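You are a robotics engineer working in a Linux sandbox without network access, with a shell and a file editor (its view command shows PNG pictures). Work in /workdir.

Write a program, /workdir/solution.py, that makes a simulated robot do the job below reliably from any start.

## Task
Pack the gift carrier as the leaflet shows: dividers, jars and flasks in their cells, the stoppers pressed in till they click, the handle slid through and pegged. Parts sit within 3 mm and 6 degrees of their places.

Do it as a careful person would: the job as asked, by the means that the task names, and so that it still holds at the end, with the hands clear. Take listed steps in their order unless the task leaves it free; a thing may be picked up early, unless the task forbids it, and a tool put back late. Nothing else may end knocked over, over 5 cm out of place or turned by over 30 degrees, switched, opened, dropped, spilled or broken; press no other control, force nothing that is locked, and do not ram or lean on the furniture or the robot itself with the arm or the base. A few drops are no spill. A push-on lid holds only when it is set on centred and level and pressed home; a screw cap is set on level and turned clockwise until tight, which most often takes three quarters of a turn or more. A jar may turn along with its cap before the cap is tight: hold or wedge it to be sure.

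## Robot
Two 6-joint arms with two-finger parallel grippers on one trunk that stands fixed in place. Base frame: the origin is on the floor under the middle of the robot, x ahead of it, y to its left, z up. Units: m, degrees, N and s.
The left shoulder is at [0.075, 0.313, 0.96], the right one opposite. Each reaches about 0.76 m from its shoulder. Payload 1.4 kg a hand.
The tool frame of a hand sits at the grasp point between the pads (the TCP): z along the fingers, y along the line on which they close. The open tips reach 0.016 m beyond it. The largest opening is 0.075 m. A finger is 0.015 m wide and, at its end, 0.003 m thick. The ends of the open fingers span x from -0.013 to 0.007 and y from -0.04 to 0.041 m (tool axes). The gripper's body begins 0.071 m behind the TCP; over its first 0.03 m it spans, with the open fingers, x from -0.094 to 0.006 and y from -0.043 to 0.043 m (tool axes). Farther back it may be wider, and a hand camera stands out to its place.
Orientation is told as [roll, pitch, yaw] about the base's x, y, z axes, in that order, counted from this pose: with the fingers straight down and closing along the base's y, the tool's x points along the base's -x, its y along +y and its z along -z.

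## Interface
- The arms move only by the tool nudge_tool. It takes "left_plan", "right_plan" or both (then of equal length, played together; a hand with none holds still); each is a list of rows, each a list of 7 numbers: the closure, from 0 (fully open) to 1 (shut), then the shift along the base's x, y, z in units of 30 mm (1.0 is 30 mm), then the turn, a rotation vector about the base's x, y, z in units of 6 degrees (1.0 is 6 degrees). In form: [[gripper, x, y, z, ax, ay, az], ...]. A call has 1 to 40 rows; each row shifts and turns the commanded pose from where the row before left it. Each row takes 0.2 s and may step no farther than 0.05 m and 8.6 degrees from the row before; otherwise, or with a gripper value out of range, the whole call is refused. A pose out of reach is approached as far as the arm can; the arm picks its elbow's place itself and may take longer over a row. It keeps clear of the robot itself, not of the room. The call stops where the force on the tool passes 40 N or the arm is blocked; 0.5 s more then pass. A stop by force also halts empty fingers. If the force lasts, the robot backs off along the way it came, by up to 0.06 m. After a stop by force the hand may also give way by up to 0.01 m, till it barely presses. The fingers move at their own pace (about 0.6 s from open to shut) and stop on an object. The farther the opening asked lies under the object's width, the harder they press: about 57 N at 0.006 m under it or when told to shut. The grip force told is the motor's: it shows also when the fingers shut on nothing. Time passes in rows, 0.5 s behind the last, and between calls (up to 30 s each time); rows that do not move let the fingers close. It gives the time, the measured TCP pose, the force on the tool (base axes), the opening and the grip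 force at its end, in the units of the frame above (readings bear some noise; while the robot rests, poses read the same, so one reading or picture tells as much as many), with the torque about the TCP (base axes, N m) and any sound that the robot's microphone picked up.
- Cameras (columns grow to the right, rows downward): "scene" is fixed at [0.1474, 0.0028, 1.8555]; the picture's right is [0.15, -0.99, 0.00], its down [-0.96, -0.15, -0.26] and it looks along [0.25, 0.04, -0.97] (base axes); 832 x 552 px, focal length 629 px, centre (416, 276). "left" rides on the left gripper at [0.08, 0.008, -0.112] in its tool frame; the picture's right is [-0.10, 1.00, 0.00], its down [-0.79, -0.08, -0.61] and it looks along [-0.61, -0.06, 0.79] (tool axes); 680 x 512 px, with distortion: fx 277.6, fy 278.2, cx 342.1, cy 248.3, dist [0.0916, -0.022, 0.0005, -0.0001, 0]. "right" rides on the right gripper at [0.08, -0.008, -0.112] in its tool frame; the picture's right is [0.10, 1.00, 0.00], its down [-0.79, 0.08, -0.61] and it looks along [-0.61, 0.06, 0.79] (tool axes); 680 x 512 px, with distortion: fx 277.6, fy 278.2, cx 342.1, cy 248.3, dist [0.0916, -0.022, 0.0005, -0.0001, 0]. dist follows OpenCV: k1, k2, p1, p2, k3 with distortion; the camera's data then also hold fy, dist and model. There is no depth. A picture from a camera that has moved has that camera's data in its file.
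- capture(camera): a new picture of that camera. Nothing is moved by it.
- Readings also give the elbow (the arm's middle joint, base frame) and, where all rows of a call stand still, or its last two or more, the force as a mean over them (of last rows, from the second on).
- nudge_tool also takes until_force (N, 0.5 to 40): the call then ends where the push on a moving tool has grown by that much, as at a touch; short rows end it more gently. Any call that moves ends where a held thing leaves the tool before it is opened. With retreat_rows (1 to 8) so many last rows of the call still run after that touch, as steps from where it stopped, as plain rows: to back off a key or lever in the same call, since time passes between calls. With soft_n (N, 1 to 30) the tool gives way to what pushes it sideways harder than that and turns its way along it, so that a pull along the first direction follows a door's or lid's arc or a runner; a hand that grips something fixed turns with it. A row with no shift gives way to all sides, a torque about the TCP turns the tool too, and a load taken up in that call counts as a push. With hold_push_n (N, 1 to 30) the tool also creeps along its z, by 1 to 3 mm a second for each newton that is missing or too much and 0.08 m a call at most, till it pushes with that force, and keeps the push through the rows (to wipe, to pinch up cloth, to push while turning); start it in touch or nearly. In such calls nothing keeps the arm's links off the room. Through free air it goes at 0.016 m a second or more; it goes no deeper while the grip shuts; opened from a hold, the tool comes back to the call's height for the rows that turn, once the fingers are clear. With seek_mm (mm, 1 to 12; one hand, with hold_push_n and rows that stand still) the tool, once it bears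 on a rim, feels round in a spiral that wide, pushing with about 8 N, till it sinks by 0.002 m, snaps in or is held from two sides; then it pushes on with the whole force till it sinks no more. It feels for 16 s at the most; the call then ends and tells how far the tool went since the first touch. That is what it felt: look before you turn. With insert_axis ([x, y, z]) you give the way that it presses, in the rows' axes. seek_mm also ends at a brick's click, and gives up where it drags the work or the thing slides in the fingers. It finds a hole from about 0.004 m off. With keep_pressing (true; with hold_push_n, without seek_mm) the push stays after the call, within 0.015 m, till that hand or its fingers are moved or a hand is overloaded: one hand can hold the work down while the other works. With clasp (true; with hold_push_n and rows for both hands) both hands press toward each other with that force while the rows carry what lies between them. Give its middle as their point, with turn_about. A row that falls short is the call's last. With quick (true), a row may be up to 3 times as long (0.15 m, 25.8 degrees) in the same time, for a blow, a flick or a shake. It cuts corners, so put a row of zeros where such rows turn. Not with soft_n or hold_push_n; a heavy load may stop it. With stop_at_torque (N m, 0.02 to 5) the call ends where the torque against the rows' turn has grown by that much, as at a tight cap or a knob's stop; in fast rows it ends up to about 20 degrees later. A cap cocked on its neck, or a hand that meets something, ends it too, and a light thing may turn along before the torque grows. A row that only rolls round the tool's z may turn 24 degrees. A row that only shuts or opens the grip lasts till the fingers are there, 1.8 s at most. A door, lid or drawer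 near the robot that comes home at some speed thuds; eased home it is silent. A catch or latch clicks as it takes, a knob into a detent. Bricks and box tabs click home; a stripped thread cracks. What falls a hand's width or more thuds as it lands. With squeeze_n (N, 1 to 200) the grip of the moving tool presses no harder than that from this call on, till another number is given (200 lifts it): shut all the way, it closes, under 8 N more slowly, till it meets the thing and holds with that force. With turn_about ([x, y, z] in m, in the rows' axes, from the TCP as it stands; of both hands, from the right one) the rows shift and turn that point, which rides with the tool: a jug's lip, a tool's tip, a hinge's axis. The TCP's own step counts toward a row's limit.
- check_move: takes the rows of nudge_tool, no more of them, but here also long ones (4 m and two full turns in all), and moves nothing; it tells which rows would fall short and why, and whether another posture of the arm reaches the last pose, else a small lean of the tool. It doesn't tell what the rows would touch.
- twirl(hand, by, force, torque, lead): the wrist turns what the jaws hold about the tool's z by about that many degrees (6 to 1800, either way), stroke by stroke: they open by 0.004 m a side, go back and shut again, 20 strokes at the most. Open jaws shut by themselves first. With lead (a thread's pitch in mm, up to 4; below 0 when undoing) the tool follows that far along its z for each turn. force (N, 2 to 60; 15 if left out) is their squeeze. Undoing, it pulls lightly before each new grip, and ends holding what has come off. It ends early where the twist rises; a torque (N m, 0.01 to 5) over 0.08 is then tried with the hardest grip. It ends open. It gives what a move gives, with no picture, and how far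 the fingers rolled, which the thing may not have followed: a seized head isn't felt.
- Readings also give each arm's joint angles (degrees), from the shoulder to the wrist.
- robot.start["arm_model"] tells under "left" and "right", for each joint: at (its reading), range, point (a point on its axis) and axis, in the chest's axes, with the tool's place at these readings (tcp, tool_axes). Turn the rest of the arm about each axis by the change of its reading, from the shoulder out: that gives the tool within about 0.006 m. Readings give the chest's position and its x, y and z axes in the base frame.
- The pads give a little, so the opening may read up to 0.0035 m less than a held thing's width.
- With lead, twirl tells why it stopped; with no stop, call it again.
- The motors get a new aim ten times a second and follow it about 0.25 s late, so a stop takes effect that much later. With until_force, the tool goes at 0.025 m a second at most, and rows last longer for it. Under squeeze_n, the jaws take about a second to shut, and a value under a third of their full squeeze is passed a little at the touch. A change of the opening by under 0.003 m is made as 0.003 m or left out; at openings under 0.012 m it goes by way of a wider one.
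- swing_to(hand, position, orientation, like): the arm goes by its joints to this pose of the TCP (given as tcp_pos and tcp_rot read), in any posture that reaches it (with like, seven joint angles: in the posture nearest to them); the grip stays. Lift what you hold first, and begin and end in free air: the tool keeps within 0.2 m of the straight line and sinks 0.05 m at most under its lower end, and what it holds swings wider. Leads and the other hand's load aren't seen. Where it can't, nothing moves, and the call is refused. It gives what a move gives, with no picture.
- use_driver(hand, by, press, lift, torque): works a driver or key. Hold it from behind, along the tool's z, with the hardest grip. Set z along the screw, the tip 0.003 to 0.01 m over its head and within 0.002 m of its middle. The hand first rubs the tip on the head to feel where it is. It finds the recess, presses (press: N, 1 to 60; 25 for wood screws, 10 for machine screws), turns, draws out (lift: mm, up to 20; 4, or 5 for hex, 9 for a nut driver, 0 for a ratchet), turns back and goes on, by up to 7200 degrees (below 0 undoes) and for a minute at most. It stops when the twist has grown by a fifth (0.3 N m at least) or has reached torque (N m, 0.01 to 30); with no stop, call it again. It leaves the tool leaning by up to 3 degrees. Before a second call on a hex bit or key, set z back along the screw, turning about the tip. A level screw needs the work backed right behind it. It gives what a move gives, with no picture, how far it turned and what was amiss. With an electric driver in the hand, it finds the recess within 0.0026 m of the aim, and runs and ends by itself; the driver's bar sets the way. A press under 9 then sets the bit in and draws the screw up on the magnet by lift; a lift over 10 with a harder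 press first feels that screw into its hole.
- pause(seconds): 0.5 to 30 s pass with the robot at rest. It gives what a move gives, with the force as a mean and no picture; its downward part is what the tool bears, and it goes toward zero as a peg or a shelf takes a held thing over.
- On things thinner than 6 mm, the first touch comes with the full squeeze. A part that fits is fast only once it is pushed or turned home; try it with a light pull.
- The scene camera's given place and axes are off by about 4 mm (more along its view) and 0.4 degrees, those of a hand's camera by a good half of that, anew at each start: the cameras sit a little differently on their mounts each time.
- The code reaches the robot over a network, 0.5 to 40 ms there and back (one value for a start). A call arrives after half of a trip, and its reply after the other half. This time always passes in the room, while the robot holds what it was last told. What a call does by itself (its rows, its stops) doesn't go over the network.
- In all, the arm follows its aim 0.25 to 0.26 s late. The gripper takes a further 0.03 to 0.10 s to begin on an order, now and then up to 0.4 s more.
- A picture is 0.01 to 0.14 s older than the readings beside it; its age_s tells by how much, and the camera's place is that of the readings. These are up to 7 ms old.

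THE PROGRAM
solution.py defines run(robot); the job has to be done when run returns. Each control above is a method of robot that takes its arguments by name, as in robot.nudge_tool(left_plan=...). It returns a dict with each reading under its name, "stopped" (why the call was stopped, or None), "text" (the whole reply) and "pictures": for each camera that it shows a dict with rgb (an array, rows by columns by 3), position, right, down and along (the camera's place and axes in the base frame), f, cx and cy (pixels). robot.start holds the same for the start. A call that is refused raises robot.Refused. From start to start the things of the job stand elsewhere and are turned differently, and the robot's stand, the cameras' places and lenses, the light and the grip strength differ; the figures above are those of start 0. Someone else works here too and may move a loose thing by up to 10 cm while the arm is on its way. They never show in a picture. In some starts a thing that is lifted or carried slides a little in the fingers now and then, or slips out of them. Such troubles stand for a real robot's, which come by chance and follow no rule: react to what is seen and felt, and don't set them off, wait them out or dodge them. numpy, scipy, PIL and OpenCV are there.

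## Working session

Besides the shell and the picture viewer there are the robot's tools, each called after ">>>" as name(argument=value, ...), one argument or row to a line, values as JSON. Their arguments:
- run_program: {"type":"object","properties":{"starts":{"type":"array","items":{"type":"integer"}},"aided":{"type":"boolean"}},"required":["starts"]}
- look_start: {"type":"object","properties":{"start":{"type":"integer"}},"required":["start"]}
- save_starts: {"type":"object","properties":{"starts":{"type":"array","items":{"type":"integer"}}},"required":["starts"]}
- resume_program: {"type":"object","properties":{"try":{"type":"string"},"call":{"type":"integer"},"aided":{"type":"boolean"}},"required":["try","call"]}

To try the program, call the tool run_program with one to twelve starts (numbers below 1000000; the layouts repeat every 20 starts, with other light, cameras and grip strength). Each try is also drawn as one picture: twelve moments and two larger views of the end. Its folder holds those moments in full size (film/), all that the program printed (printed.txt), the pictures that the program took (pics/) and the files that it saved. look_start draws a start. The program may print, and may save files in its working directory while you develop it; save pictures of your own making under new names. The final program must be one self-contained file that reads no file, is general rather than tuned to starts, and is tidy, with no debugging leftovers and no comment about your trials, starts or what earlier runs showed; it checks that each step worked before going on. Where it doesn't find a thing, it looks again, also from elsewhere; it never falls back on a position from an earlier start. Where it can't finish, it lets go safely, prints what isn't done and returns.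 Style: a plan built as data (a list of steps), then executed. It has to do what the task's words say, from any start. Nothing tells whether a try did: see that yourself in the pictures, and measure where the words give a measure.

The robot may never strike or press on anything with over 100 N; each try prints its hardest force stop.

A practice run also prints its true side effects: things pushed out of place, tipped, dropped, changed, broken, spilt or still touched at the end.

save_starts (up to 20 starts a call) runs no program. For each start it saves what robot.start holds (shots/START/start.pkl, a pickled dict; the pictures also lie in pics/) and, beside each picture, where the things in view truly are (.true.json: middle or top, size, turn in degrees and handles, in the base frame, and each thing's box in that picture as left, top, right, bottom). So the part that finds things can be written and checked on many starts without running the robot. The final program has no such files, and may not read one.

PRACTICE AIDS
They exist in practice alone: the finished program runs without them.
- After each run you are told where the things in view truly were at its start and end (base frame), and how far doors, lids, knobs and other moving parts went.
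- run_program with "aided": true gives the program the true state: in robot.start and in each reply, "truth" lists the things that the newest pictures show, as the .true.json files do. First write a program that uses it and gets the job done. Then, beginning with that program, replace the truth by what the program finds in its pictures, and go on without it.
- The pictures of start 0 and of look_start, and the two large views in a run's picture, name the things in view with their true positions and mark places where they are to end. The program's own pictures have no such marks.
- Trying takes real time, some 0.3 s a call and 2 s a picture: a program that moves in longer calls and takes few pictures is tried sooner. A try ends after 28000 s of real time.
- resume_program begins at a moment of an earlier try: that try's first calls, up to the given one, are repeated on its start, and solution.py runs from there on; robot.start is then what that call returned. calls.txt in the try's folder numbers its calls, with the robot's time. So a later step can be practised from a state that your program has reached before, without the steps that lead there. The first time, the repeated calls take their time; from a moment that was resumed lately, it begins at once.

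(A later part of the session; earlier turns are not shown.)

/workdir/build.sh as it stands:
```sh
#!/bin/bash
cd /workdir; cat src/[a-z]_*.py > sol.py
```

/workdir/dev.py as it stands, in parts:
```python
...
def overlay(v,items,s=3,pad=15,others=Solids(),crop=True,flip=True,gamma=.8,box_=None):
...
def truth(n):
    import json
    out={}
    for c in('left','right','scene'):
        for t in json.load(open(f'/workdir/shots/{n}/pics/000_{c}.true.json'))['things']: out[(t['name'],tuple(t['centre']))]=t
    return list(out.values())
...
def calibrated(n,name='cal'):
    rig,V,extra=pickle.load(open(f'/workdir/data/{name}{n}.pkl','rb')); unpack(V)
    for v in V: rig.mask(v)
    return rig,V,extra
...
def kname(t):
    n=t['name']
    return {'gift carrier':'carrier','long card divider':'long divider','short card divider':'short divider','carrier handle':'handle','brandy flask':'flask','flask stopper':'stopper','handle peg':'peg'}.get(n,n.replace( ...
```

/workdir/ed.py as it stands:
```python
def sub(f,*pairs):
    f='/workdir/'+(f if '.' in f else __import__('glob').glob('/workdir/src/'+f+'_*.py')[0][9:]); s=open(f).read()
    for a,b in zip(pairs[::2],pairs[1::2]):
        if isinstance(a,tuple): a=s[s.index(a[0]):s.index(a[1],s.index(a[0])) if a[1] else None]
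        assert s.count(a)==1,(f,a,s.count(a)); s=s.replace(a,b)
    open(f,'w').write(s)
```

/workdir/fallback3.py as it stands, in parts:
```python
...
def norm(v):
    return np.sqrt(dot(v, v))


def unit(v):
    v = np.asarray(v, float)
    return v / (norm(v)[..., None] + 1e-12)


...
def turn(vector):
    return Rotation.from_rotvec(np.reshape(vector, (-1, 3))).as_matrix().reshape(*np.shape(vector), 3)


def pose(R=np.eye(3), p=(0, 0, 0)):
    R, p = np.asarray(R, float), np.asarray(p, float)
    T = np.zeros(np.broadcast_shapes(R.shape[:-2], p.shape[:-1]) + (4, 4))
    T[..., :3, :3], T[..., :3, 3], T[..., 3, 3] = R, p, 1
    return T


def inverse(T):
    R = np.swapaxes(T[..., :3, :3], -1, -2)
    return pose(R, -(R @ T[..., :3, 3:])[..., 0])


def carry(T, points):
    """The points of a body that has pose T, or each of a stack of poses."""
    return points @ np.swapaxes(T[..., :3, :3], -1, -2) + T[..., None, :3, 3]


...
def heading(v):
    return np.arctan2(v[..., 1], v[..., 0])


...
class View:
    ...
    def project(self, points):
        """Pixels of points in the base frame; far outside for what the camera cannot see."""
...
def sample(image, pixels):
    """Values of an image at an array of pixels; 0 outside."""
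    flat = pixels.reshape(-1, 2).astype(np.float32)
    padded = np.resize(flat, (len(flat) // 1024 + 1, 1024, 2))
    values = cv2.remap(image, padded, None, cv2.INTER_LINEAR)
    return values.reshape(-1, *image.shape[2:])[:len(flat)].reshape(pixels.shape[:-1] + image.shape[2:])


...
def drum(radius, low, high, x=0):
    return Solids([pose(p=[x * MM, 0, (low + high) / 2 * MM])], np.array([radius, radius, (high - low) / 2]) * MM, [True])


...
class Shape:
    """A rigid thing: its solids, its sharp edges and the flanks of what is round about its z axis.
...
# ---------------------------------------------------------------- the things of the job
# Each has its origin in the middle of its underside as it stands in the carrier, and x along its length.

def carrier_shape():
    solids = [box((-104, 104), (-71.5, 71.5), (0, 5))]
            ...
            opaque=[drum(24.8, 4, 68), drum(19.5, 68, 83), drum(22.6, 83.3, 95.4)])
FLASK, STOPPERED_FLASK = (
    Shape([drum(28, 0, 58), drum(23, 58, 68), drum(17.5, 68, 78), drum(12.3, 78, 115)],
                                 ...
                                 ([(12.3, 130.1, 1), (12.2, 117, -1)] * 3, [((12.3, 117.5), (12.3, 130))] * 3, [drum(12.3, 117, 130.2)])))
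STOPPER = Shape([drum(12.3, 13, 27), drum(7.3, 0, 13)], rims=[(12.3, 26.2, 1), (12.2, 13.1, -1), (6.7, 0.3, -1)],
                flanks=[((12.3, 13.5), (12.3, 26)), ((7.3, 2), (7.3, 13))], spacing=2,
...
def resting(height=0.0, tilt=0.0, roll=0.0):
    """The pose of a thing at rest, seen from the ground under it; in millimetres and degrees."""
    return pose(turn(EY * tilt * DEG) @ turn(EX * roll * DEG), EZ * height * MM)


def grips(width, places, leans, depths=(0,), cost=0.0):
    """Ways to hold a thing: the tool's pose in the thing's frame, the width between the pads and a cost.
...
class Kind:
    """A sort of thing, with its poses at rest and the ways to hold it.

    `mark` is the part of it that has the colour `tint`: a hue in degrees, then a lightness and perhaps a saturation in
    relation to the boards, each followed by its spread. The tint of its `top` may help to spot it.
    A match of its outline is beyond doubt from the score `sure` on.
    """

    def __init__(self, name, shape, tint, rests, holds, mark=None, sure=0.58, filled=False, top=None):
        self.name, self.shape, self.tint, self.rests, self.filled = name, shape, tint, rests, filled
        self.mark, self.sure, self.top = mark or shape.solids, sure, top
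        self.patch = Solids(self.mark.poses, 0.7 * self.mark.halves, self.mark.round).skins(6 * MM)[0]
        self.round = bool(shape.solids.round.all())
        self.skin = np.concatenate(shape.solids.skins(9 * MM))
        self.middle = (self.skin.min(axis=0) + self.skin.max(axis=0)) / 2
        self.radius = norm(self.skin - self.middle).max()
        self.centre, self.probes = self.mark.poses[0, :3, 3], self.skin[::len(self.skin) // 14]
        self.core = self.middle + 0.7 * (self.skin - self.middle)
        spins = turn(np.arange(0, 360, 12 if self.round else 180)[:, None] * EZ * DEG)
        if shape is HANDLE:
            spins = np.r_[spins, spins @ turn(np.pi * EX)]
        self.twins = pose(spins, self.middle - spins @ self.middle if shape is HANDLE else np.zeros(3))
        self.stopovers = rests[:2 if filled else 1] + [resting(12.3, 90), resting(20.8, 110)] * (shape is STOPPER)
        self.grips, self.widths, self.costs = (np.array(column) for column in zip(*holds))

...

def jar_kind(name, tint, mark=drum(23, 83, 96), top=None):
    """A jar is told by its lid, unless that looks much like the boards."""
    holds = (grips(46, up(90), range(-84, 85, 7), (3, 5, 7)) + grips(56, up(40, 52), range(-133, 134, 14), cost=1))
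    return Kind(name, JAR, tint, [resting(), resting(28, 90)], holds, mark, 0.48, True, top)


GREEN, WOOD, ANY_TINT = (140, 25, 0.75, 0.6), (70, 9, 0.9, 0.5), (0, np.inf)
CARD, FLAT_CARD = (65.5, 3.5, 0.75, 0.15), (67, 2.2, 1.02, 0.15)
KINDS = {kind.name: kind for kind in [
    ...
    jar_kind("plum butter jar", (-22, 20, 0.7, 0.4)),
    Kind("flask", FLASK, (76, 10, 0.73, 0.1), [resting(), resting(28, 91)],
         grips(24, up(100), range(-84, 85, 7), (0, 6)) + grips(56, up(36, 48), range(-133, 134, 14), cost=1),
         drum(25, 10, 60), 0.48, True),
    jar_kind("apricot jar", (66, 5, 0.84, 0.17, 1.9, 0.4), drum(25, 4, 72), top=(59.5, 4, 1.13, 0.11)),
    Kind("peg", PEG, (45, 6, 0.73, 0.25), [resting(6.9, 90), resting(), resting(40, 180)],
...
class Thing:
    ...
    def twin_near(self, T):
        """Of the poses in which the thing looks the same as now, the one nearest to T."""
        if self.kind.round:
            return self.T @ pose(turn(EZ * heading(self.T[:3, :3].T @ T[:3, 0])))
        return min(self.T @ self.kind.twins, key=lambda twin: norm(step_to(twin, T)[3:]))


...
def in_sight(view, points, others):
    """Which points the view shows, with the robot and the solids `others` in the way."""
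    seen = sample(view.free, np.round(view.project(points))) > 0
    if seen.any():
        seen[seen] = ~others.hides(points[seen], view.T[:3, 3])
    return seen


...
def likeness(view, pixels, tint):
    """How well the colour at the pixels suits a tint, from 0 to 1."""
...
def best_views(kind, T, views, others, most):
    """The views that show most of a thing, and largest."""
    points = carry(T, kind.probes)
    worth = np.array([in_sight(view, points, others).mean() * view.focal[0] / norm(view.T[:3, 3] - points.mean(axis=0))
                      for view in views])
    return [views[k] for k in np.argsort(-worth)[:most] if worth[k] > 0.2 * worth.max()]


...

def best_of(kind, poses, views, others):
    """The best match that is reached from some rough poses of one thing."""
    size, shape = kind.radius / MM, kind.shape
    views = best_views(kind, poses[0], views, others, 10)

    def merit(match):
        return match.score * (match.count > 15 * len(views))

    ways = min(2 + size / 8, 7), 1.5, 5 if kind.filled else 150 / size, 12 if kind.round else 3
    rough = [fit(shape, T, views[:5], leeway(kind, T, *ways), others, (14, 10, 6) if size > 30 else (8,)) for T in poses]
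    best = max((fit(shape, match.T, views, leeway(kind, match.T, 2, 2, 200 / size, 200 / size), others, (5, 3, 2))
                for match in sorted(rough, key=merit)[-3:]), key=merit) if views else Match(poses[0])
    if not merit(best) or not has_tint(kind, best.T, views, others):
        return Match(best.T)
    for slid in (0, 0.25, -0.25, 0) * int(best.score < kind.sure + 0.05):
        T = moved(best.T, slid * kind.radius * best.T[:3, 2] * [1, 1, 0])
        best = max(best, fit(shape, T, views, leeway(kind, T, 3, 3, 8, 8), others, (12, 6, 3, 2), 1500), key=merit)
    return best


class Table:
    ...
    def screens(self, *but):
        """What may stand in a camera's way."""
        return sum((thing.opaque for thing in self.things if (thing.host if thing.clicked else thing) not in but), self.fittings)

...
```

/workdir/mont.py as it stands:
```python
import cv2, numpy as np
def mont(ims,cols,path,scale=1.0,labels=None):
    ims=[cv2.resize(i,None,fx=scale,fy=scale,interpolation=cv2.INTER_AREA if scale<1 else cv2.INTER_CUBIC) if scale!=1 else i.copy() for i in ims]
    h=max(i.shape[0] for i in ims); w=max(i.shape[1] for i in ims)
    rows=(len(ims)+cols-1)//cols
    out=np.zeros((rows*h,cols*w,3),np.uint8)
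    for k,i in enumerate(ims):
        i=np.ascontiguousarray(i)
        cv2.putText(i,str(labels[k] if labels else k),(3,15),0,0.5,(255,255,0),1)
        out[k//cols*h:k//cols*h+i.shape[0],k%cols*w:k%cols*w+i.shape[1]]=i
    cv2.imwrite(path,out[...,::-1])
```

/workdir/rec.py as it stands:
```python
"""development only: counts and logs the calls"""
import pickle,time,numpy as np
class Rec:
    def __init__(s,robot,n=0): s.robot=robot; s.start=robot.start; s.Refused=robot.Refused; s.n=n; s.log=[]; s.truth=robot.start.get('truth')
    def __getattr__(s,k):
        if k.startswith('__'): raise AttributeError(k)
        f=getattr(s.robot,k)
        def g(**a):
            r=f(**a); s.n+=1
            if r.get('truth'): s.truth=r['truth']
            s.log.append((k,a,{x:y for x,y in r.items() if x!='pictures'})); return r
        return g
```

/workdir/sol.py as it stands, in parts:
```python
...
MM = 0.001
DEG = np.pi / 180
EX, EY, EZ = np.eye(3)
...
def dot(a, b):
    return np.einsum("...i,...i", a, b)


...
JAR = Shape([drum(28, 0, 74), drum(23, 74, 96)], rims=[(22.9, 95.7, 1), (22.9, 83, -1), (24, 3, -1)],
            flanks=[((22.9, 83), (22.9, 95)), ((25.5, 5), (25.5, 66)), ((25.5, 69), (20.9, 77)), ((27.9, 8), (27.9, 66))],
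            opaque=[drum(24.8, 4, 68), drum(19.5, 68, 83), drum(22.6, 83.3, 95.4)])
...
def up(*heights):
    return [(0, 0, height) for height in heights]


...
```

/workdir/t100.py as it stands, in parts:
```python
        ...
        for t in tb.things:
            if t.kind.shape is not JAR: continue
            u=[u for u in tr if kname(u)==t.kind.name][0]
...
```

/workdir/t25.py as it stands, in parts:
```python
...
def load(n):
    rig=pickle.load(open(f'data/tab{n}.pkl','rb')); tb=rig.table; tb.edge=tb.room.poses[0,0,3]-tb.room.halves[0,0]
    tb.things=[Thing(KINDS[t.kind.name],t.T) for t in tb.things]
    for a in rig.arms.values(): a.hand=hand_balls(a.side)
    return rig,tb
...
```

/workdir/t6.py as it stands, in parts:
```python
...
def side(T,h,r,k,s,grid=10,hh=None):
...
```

```bash
cd /workdir && cat ed.py && python - <<'E'
from ed import sub
sub('e','''def jar_kind(name, tint, mark=drum(23, 83, 96), top=None):
    """A jar is told by its lid, unless that looks much like the boards."""
    holds = (grips(46, up(90), range(-84, 85, 7), (3, 5, 7)) + grips(56, up(40, 52), range(-133, 134, 14), cost=1))
    return Kind(name, JAR, tint, [resting(), resting(28, 90)], holds, mark, 0.48, True, top)
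''','''def jar_kind(name, tint, mark=drum(23, 83, 96), top=None):
    """A jar is told by its lid, unless that looks much like the boards. It can be held from any side of its label."""
    holds = grips(46, up(90), range(-84, 85, 7), (3, 5, 7)) + grips(56, up(40, 52), range(-133, 134, 14), cost=1)
    holds = [(pose(spin) @ grip, *rest) for spin in SPINS for grip, *rest in holds]
    return Kind(name, JAR, tint, [resting(), resting(28, 90)], holds, mark, 0.48, True, top)
''',
'''GREEN, WOOD, ANY_TINT = (140, 25, 0.75, 0.6), (70, 9, 0.9, 0.5), (0, np.inf)
''','''SPINS = turn(np.arange(0, 360, 12)[:, None] * EZ * DEG)
GREEN, WOOD, PAPER, ANY_TINT = (140, 25, 0.75, 0.6), (70, 9, 0.9, 0.5), (75, 15, 1, 0.25, 0.45, 0.35), (0, np.inf)
''',
'''        spins = turn(np.arange(0, 360, 12 if self.round else 180)[:, None] * EZ * DEG)
''','''        spins = SPINS[:1] if shape is JAR else SPINS if self.round else SPINS[::len(SPINS) // 2]
''',
'''        self.stopovers = rests[:2 if filled else 1] + ''','''        self.stopovers = rests[:2 if shape is FLASK else 1] + ''',
'''        if self.kind.round:
            return self.T @ pose(turn(EZ * heading''','''        if self.kind.round and self.shape is not JAR:
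            return self.T @ pose(turn(EZ * heading''',
'''# Each has its origin in the middle of its underside as it stands in the carrier, and x along its length.
''','''# Each has its origin in the middle of its underside as it stands in the carrier, and x along its length.
# A jar's label is on its -y side.
''',
'''FLASK, STOPPERED_FLASK = (''','''LABEL_ARC, LABEL_ROWS = 111 * DEG, np.arange(38, 66, 3) * MM
FLASK, STOPPERED_FLASK = (''')
sub('j','''def best_of(kind, poses, views, others):''','''def by_label(T, views, others, trust):
    """The pose of a jar, turned about its axis till its label is where the views show paper, or else where they show nothing.

    Turning costs `trust` for each radian.
    """
    angles = np.arange(-180, 180, 0.5) * DEG
    normals = turn(angles[:, None] * EZ) @ -EY
    spots = 28.2 * MM * normals + LABEL_ROWS[:, None, None] * EZ
    points, total, count = carry(T, spots.reshape(-1, 3)).reshape(spots.shape), 0.0, 0.5
    for view in views:
        sight = carry(inverse(T), view.T[None, :3, 3]) - spots
        seen = (dot(unit(sight * [1, 1, 0]), normals) > 0.5) & in_sight(view, points, others)
        weight = seen * dot(unit(sight), normals) * (view.focal[0] * MM / norm(sight)) ** 2
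        total += np.mean(weight * np.minimum(likeness(view, view.project(points), PAPER) - 0.3, 0.3), axis=0)
        count += weight.mean(axis=0)
    nearness = np.cos(angles[:, None] - angles)
    merit = ((nearness > np.cos(LABEL_ARC / 2)) + 0.03 * nearness) @ (total / count) * (angles[1] - angles[0])
    return T @ pose(turn(angles[np.argmax(merit - trust * np.abs(angles))] * EZ))


def best_of(kind, poses, views, others):''')
E
./build.sh; cat > t102.py <<'E'
from dev import *
import harness,sys
for n in range(20):
    rig,V,X=calibrated(n,'cal'); tb=pickle.load(open('data/tb%d.pkl'%n,'rb')); tr=truth(n); [v.cache.pop("tones",0) for v in V]; out=[]; t0=time.time()
    P=np.array([t.middle for t in tb.things]); Q=np.array([min((u['centre'] for u in tr if kname(u)==t.kind.name),key=lambda c:norm(c-t.middle)) for t in tb.things])
    R=Rotation.align_vectors((Q-Q.mean(0))*[1,1,0],(P-P.mean(0))*[1,1,0])[0].as_matrix()
    for t in [t for t in tb.things if t.kind.shape is JAR]:
        u=[u for u in tr if kname(u)==t.kind.name][0]; vs=best_views(t.kind,t.T,V,tb.screens(t),10)
        T=by_label(t.T,V,tb.screens(t),0); T2=by_label(t.T,vs,tb.screens(t),0)
        e=lambda T:(heading(R@T[:3,0])/DEG-u['yaw']+180)%360-180
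        one=[e(by_label(T,[v],tb.screens(t),.04)) for v in V]
        out.append('%s %4d: %6.1f %6.1f single %5.1f..%5.1f'%(t.kind.name[:3],u['yaw'],e(T),e(T2),min(one),max(one))+(' L' if t.T[2,2]<.9 else '  '))
    print('%2d'%n,' | '.join(out),'%.1fs'%(time.time()-t0),flush=True)
E
OMP_NUM_THREADS=1 python t102.py
```

```text
def sub(f,*pairs):
    f='/workdir/'+(f if '.' in f else __import__('glob').glob('/workdir/src/'+f+'_*.py')[0][9:]); s=open(f).read()
    for a,b in zip(pairs[::2],pairs[1::2]):
        if isinstance(a,tuple): a=s[s.index(a[0]):s.index(a[1],s.index(a[0])) if a[1] else None]
        assert s.count(a)==1,(f,a,s.count(a)); s=s.replace(a,b)
    open(f,'w').write(s)
 0 ajv  -90:    0.3    0.3 single  -1.2..  1.3   | plu  119:    2.3    2.3 single   2.3..  2.3   | apr -145:    0.3    0.3 single  -0.7..  0.3   1.1s
 1 ajv  -90:    0.3    0.3 single  -0.7..  0.8   | plu -126:   -0.2   -0.2 single  -2.2..  1.8   | apr  -90:   -0.2   -0.2 single  -0.2..  0.3   0.9s
 2 ajv    5:   -0.5   -1.0 single  -1.5..  0.0   | plu  -90:    0.0    0.0 single  -1.5..  1.0   | apr    0:    0.0    0.0 single  -1.0..  0.5   0.9s
 3 ajv -179:   -0.4   -0.4 single  -0.4.. -0.4   | plu  -90:   -1.9   -1.9 single -11.9.. -1.4   | apr  -90:   -1.9   -1.9 single  -2.9..  1.6   0.9s
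 4 ajv   12:    0.4    0.4 single -45.1..  5.9   | plu  -58:   -0.6   -0.6 single -23.1..  0.9   | apr  -89:   -0.6   -0.6 single  -2.6..  6.9   0.9s
 5 ajv  -90:   -0.0   -0.0 single  -0.0..  0.5   | plu  -90:    1.0    1.0 single  -1.0..  1.0   | apr  -90:   -0.0   -0.0 single  -0.0..  0.5   0.9s
 6 ajv   15:    2.0    2.0 single   1.5..  2.0   | plu    2:   -1.5   -1.5 single  -3.7.. -0.9 L | apr  -90:    0.0    0.0 single  -0.5..  2.0   0.9s
 7 ajv  -90:    0.1    0.1 single  -1.9..  1.1   | plu   -1:    8.9    8.9 single   2.7.. 10.1 L | apr  -79:    0.6    0.6 single  -0.9..  1.6   1.0s
 8 ajv  162:   -1.3   -1.3 single  -1.3.. -1.3   | plu  -90:   -1.3   -1.3 single  -3.3..  2.2   | apr  -90:    0.2    0.2 single  -1.3..  0.7   1.1s
 9 ajv  -80:    0.0    0.0 single  -0.5..  1.0   | plu    5:    6.4    6.4 single   5.6.. 11.3 L | apr  -90:    0.0    0.0 single  -0.5..  1.0   1.1s
10 ajv  -90:    0.1    0.1 single   0.1..  1.1   | plu  111:    3.1    3.1 single   2.6..  3.1   | apr   64:    2.6    2.6 single  -2.4.. 13.1   1.0s
11 ajv  -93:   -0.1   -0.1 single  -0.1..  0.4   | plu  -27:   -2.1   -2.1 single  -4.1.. -1.6   | apr  -93:   -0.6   -0.6 single  -0.6.. -0.1   1.0s
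12 ajv  -88:    0.1    0.1 single  -1.9..  1.1   | plu -108:    0.6    0.6 single  -1.4..  5.1   | apr  -86:   -0.9   -0.9 single  -1.4.. -0.4   1.0s
13 ajv   99:   -2.4   -2.4 single  -2.9..  3.6   | plu  -90:    0.1    0.1 single   0.1..  0.6   | apr  -90:    0.1    0.1 single  -0.9..  0.6   1.1s
14 ajv  -91:   -0.3   -0.3 single  -1.8..  0.2   | plu -113:    0.2    0.7 single   0.2..  2.2   | apr  -91:   -0.3   -1.3 single  -1.3..  1.2   1.0s
15 ajv  -90:    0.6    0.6 single  -0.9..  2.6   | plu    2:    0.6    0.6 single   0.5..  0.6 L | apr  -90:    0.1    0.1 single  -1.4..  1.1   1.0s
16 ajv  -90:    0.2    0.2 single  -0.3..  0.7   | plu  -55:    0.2    0.2 single  -0.8..  0.2   | apr -177:    0.2    0.2 single   0.2..  0.2   1.0s
17 ajv  -90:    0.3    0.3 single  -0.2..  2.3   | plu    4:    2.8    2.8 single   2.3..  2.9 L | apr  -90:   -0.2   -0.2 single  -1.7..  0.3   1.1s
18 ajv  -73:    0.3    0.8 single  -1.2..  2.3   | plu  160:    2.3    2.3 single   2.3..  2.3   | apr  -93:    0.3    0.3 single  -1.2..  0.8   1.0s
19 ajv  -87:    0.9    0.9 single  -0.1..  0.9   | plu   21:   -0.6   -0.6 single  -2.1.. -0.6   | apr  -89:   -0.6   -0.6 single  -1.1..  0.4   0.9s
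```

```bash
cd /workdir && cat > t103.py <<'E'
from dev import *
import harness,sys
ims=[];lab=[]
for n in (3,4,10,12):
    rig,V,X=calibrated(n,'cal'); tb=pickle.load(open('data/tb%d.pkl'%n,'rb')); [v.cache.pop("tones",0) for v in V]
    for t in [t for t in tb.things if t.kind.shape is JAR]:
        T=by_label(t.T,V,tb.screens(t),0)
        for j,v in enumerate(V):
            d=heading((T[:3,:3].T@by_label(T,[v],tb.screens(t),.04)[:3,0]))/DEG
            if abs(d)>4.5:
                ims.append(overlay(v,[(JAR,T)],others=tb.screens(t),pad=25,box_=300)); lab.append('%d %s v%d %s %.0f'%(n,t.kind.name[:3],j,v.name,d))
mont(ims,5,'v/x.jpg',labels=lab)
E
OMP_NUM_THREADS=1 python t103.py
```

```text
(no output)
```

View /workdir/v/x.jpg

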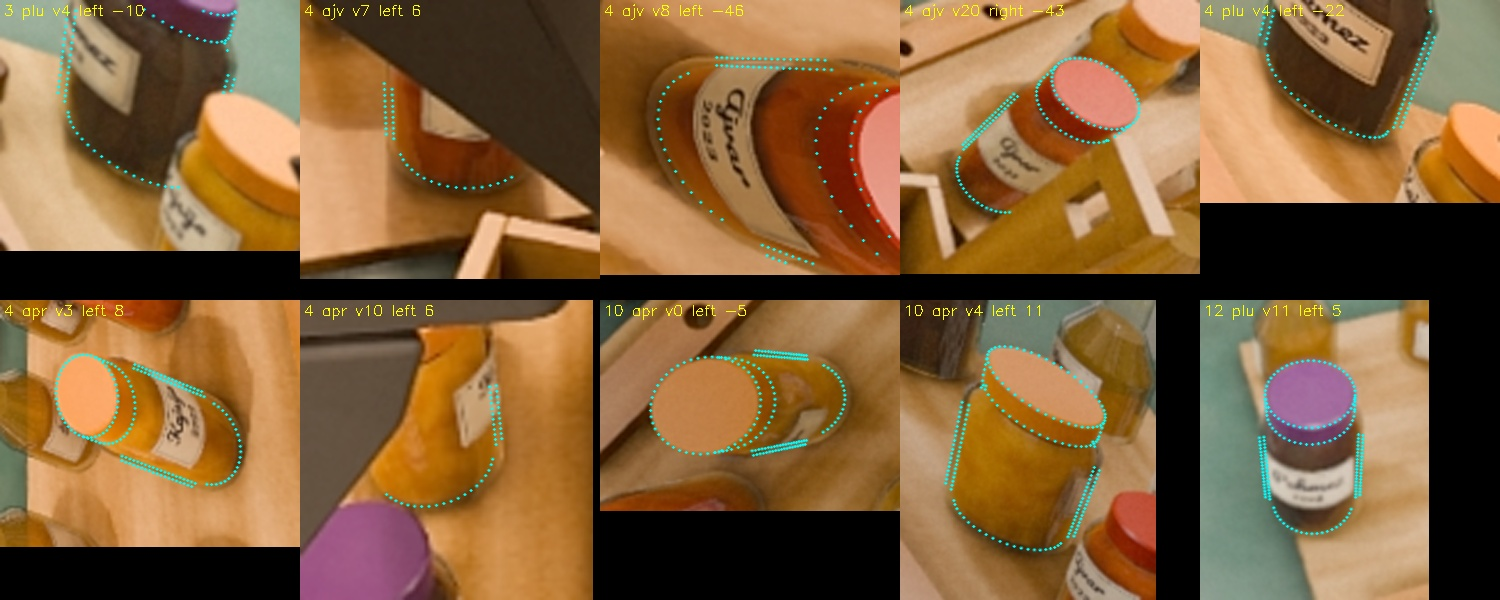

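```bash
cd /workdir && sed -i 's/if t.kind.shape is not JAR: continue/if t.kind.shape is not FLASK: continue/; s/u=\[u for u in tr if kname(u)==t.kind.name\]\[0\]/u=min([u for u in tr if kname(u)==t.kind.name],key=lambda u:norm(u["centre"]-t.middle))/' t100.py && OMP_NUM_THREADS=1 python t100.py 0 4 5 14 17; python -c "
from dev import *
for n in range(20):
    print(n,[(u['yaw'],u.get('tilt')) for u in truth(n) if 'brandy' in u['name']])"
cat > t104.py <<'E'
import glob,json,cv2,numpy as np
from mont import mont
best=[]
for f in glob.glob('runs/05[0-6]_start*/pics/*.json'):
    if 'scene' in f or 'true' in f: continue
    d=json.load(open(f)); p=np.array(d['position']); a=np.array(d['along']); t=np.array([.74,-.15,.95])-p; n=np.linalg.norm(t)
    if t@a/n>.8: best.append((n,f))
best.sort(); print(best[:8])
mont([cv2.imread(f.replace('.json','.png'))[...,::-1] for _,f in best[:6]],3,'v/a.jpg',labels=[f[5:] for _,f in best[:6]])
E
python t104.py
```

```text
0 [(-90.0, 0), (-90.0, 0), (-90.0, 0)]
1 [(-90.0, 0), (-90.0, 0), (-90.0, 0)]
2 [(-178.0, 91), (144.0, 0), (99.0, 0)]
3 [(93.0, 16), (-16.0, 0), (-90.0, 0)]
4 [(-89.0, 0), (-89.0, 0), (-89.0, 0)]
5 [(42.0, 0), (-90.0, 0), (-90.0, 0)]
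6 [(2.0, 91), (-90.0, 0), (-90.0, 0)]
7 [(-165.0, 0), (-87.0, 0), (-90.0, 0)]
8 [(159.0, 0), (-90.0, 0), (-90.0, 0)]
9 [(62.0, 0), (-90.0, 0), (-90.0, 0)]
10 [(-92.0, 0), (-90.0, 0), (86.0, 0)]
11 [(-93.0, 0), (62.0, 0), (52.0, 0)]
12 [(147.0, 0), (-86.0, 0), (-61.0, 0)]
13 [(-143.0, 0), (-90.0, 0), (-90.0, 0)]
14 [(-175.0, 0), (-61.0, 0), (-91.0, 0)]
15 [(180.0, 91), (-90.0, 0), (-90.0, 0)]
16 [(-90.0, 0), (-90.0, 0), (-90.0, 0)]
17 [(123.0, 0), (90.0, 0), (12.0, 0)]
18 [(-96.0, 0), (-93.0, 0), (-93.0, 0)]
19 [(-81.0, 0), (-87.0, 0), (-55.0, 0)]
[(np.float64(0.3097863941492589), 'runs/056_start137/pics/224_left.json'), (np.float64(0.36864831479338134), 'runs/055_start124/pics/837_left.json'), (np.float64(0.39686515342115886), 'runs/051_start121/pics/417_left.json'), (np.float64(0.4032287440151062), 'runs/055_start129/pics/117_right.json'), (np.float64(0.4043955736651923), 'runs/056_start137/pics/1117_right.json'), (np.float64(0.41153689992514647), 'runs/051_start118/pics/356_right.json'), (np.float64(0.4135337108386691), 'runs/051_start120/pics/953_right.json'), (np.float64(0.41791283780233407), 'runs/056_start137/pics/1545_right.json')]
```

View /workdir/v/x.jpg

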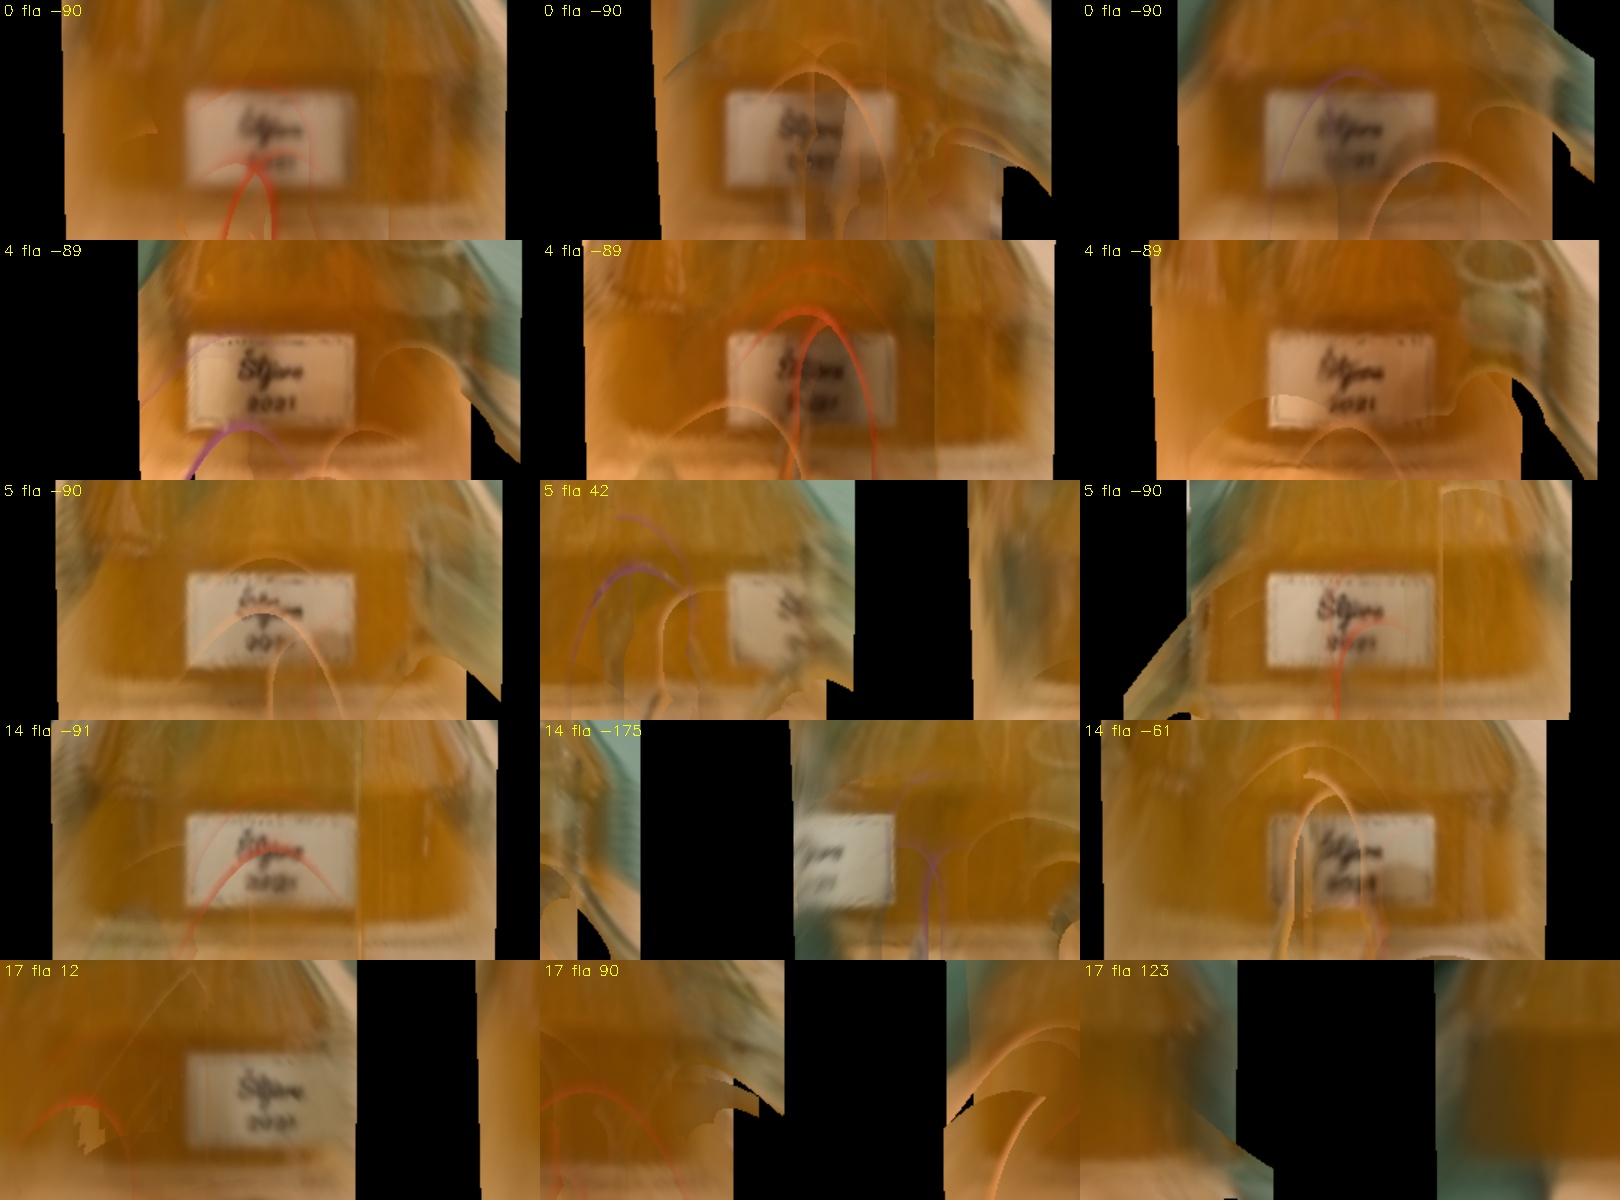

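View /workdir/v/a.jpg

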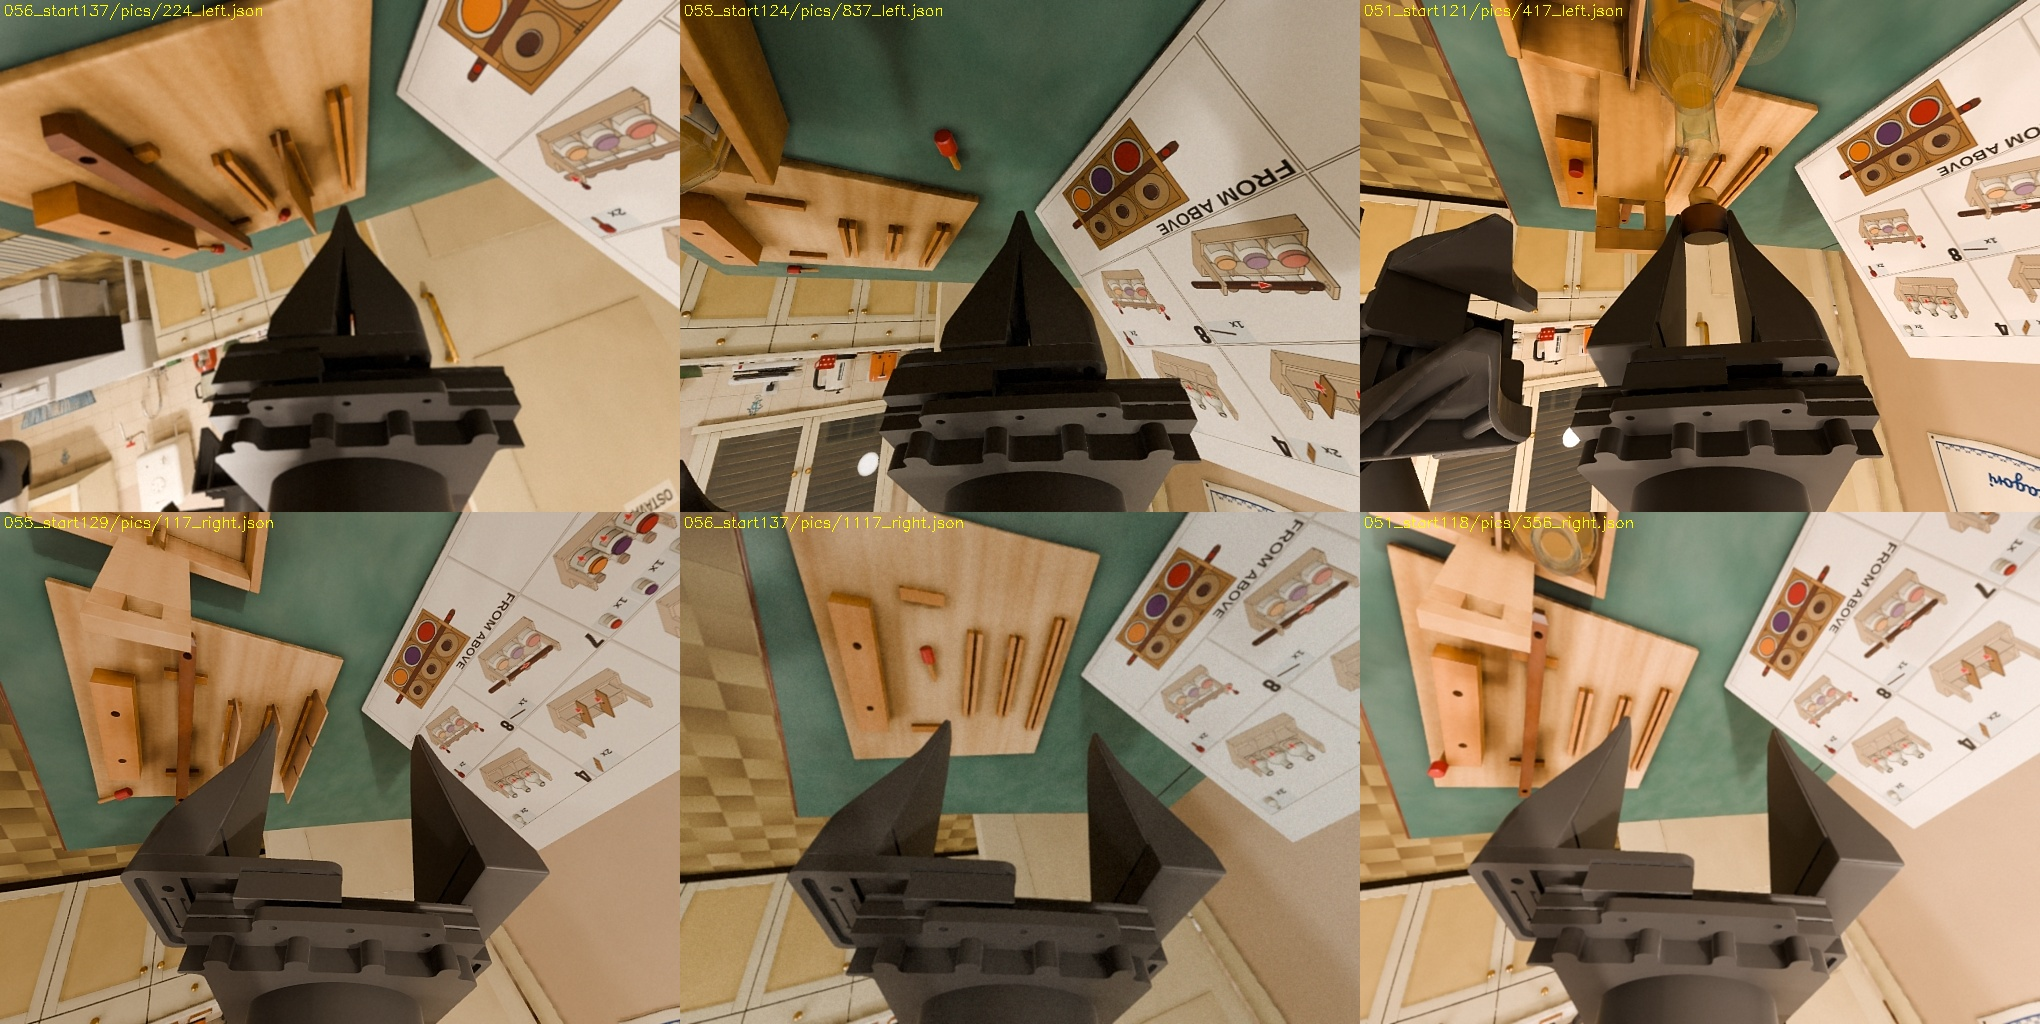

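```bash
cd /workdir && python -c "
import cv2,numpy as np
def c(f,x,y,ang,r=65):
    a=cv2.imread(f); M=cv2.getRotationMatrix2D((x,y),ang,4.5); M[:,2]+=np.array([300,300])-[x,y]; return cv2.warpAffine(a,M,(600,600),flags=cv2.INTER_LANCZOS4)
cv2.imwrite('v/a.jpg',np.hstack([c('runs/055_start129/pics/117_right.png',512,275,150),c('runs/056_start137/pics/1117_right.png',590,255,150),c('runs/051_start121/pics/417_left.png',545,305,175)]))"
```

```text
(no output)
```

View /workdir/v/a.jpg

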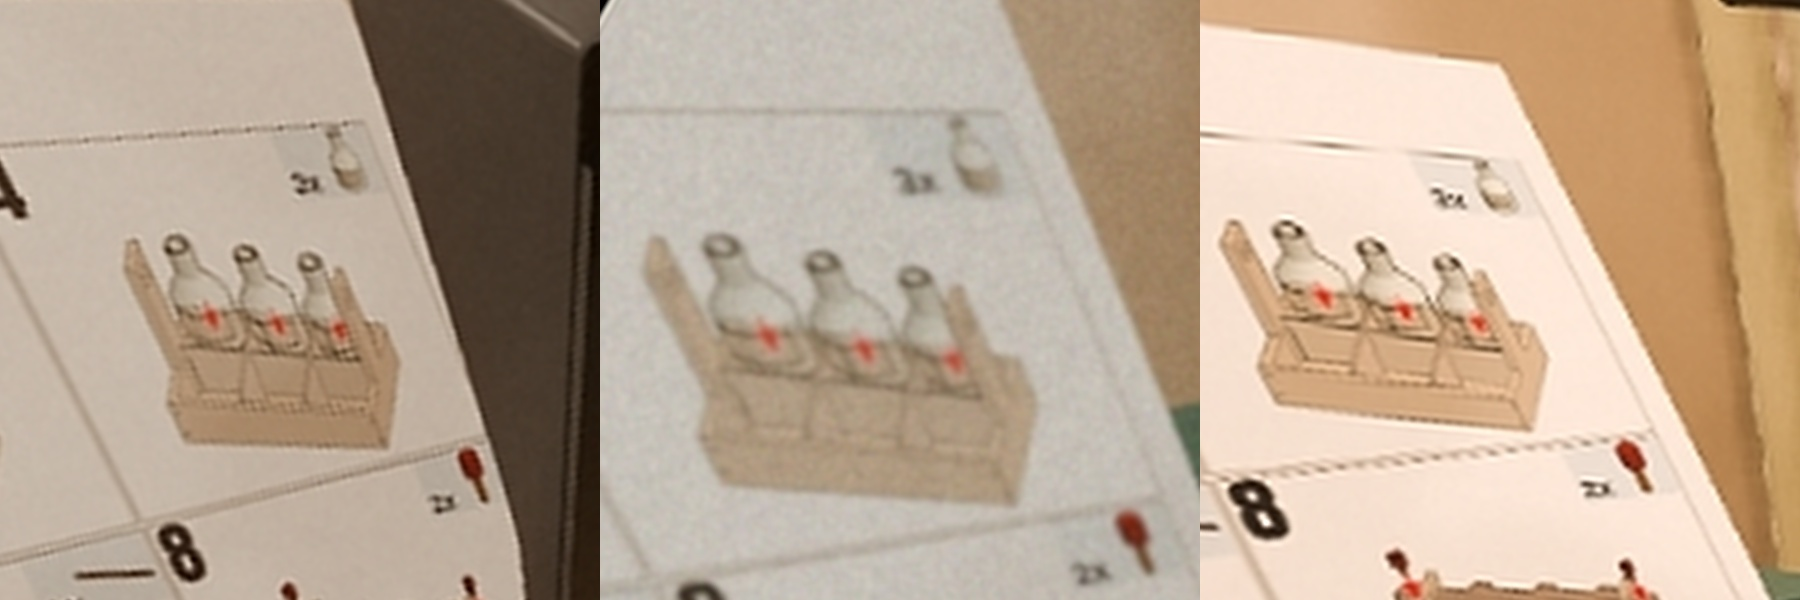

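```bash
cd /workdir && python - <<'E'
from ed import sub
sub('e',('''def jar_kind(''','''SPINS = turn('''),'''def vessel_kind(name, shape, tint, mark, holds, label, lying=90, top=None):
    """A vessel can be held from any side of its label, which begins `label` millimetres up."""
    holds = [(pose(spin) @ grip, *rest) for spin in SPINS for grip, *rest in holds]
    return Kind(name, shape, tint, [resting(), resting(28, lying)], holds, mark, 0.48, label * MM, top)


def jar_kind(name, tint, mark=drum(23, 83, 96), top=None):
    """A jar is told by its lid, unless that looks much like the boards."""
    holds = grips(46, up(90), range(-84, 85, 7), (3, 5, 7)) + grips(56, up(40, 52), range(-133, 134, 14), cost=1)
    return vessel_kind(name, JAR, tint, mark, holds, 35.3, top=top)


''',
'''GREEN, WOOD, PAPER, ANY_TINT = (140, 25, 0.75, 0.6), (70, 9, 0.9, 0.5), (75, 15, 1, 0.25, 0.45, 0.35), (0, np.inf)
''','''GREEN, WOOD, ANY_TINT = (140, 25, 0.75, 0.6), (70, 9, 0.9, 0.5), (0, np.inf)
''',
('''    Kind("flask", FLASK''','''    jar_kind("apricot'''),'''    vessel_kind("flask", FLASK, (76, 10, 0.73, 0.1), drum(25, 10, 60),
                grips(24, up(100), range(-84, 85, 7), (0, 6)) + grips(56, up(36, 48), range(-133, 134, 14), cost=1), 17.5, 91),
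''',
'''sure=0.58, filled=False, top=None):
        self.name, self.shape, self.tint, self.rests, self.filled = name, shape, tint, rests, filled
        self.mark, self.sure, self.top = mark or shape.solids, sure, top
''','''sure=0.58, label=None, top=None):
        self.name, self.shape, self.tint, self.rests, self.filled = name, shape, tint, rests, label is not None
        self.mark, self.sure, self.label, self.top = mark or shape.solids, sure, label, top
''',
'''A match of its outline is beyond doubt from the score `sure` on.''','''A match of its outline is beyond doubt from the score `sure` on. What is filled has a label, from the height `label` up.''',
'SPINS[:1] if shape is JAR else','SPINS[:1] if self.filled else',
'rests[:2 if shape is FLASK else 1]','rests[:1]',
'if self.kind.round and self.shape is not JAR:','if self.kind.round and not self.kind.filled:',
"A jar's label is on its -y side.","A vessel's label is on its -y side.",
'LABEL_ARC, LABEL_ROWS = 111 * DEG, np.arange(38, 66, 3) * MM\n','',
'''STOPPER = Shape(''','''LABEL_ARC, LABEL_HEIGHT, LABEL_RADIUS = 112 * DEG, 32 * MM, 28.2 * MM
STOPPER = Shape(''')
sub('j',('def by_label','def best_of'),'''def by_label(kind, T, views, others, trust):
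    """The pose of a vessel, turned about its axis till its label is where the views show paper, or else where they show nothing.

    Paper is told from the contents by the blue in it. Turning costs `trust` for each radian.
    """
    if not kind.filled:
        return T
    angles = np.arange(-180, 180, 0.5) * DEG
    normals = turn(angles[:, None] * EZ) @ -EY
    spots = LABEL_RADIUS * normals + (kind.label + LABEL_HEIGHT * np.linspace(0.1, 0.9, 10))[:, None, None] * EZ
    points, total, count = carry(T, spots.reshape(-1, 3)).reshape(spots.shape), 0.0, 0.5
    for view in views:
        sight = carry(inverse(T), view.T[None, :3, 3]) - spots
        seen = (dot(unit(sight * [1, 1, 0]), normals) > 0.55) & in_sight(view, points, others)
        weight = seen * dot(unit(sight), normals) * (view.focal[0] * MM / norm(sight)) ** 2
        total += np.mean(weight * np.minimum(sample(view.rgb, view.project(points))[..., 2] / 50 - 1, 1), axis=0)
        count += weight.mean(axis=0)
    nearness = np.cos(angles[:, None] - angles)
    merit = ((nearness > np.cos(LABEL_ARC / 2)) + 0.03 * nearness) @ (total / count) * (angles[1] - angles[0])
    return T @ pose(turn(angles[np.argmax(merit - trust * np.abs(angles))] * EZ))


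''')
E
./build.sh; cat > t102.py <<'E'
from dev import *
import harness,sys
TR=float(sys.argv[1]); E=[];S=[]
for n in range(20):
    rig,V,X=calibrated(n,'cal'); tb=pickle.load(open('data/tb%d.pkl'%n,'rb')); tr=truth(n); out=[]
    P=np.array([t.middle for t in tb.things]); Q=np.array([min((u['centre'] for u in tr if kname(u)==t.kind.name),key=lambda c:norm(c-t.middle)) for t in tb.things])
    R=Rotation.align_vectors((Q-Q.mean(0))*[1,1,0],(P-P.mean(0))*[1,1,0])[0].as_matrix()
    for t in [t for t in tb.things if t.kind.filled]:
        if t.T[2,2]<.99: continue
        u=min([u for u in tr if kname(u)==t.kind.name],key=lambda u:norm(u['centre']-t.middle)); sc=tb.screens(t)
        T=by_label(t.kind,t.T,V,sc,0)
        e=lambda T:(heading(R@T[:3,0])/DEG-u['yaw']+180)%360-180
        T0=T@pose(turn(-EZ*e(T)*DEG))
        one=[e(by_label(t.kind,T0,[v],sc,TR)) for v in V]; E.append(e(T)); S+=one
        if abs(e(T))>2.5 or np.abs(one).max()>4: out.append('%s %4d: %5.1f single %5.1f..%5.1f'%(t.kind.name[:3],u['yaw'],e(T),min(one),max(one)))
    print('%2d'%n,' | '.join(out),flush=True)
print(np.percentile(np.abs(E),[50,80,90]),np.percentile(np.abs(S),[80,90,97,99,99.7]))
E
OMP_NUM_THREADS=1 python t102.py 0.1
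```

```text
 0 fla  -90:  -2.2 single -47.0.. -0.0
 1 
 2 fla  144:   4.0 single   0.0..  1.5
 3 fla  -16:   5.6 single   0.0..  8.0
 4 fla  -89:  -1.1 single  -6.0..  0.0
 5 
 6 fla  -90:  -6.5 single -28.0.. -0.0 | apr  -90:  -0.5 single  -4.0..  0.5
 7 
 8 fla  -90:  -1.8 single  -5.0.. -0.0
 9 
10 
11 fla   52:   6.4 single   0.0..  0.0
12 fla  147: -60.4 single  -0.0.. -0.0
13 
14 
15 apr  -90:  -0.4 single -22.0..  0.5
16 
17 fla   90:  33.3 single  -0.0.. -0.0 | fla  123:  -5.7 single  -0.0.. -0.0
18 fla  -93:  -5.2 single  -5.0.. -0.0
19 
[0.58 1.41 1.87] [0.   0.5  1.5  1.5  4.68]
```

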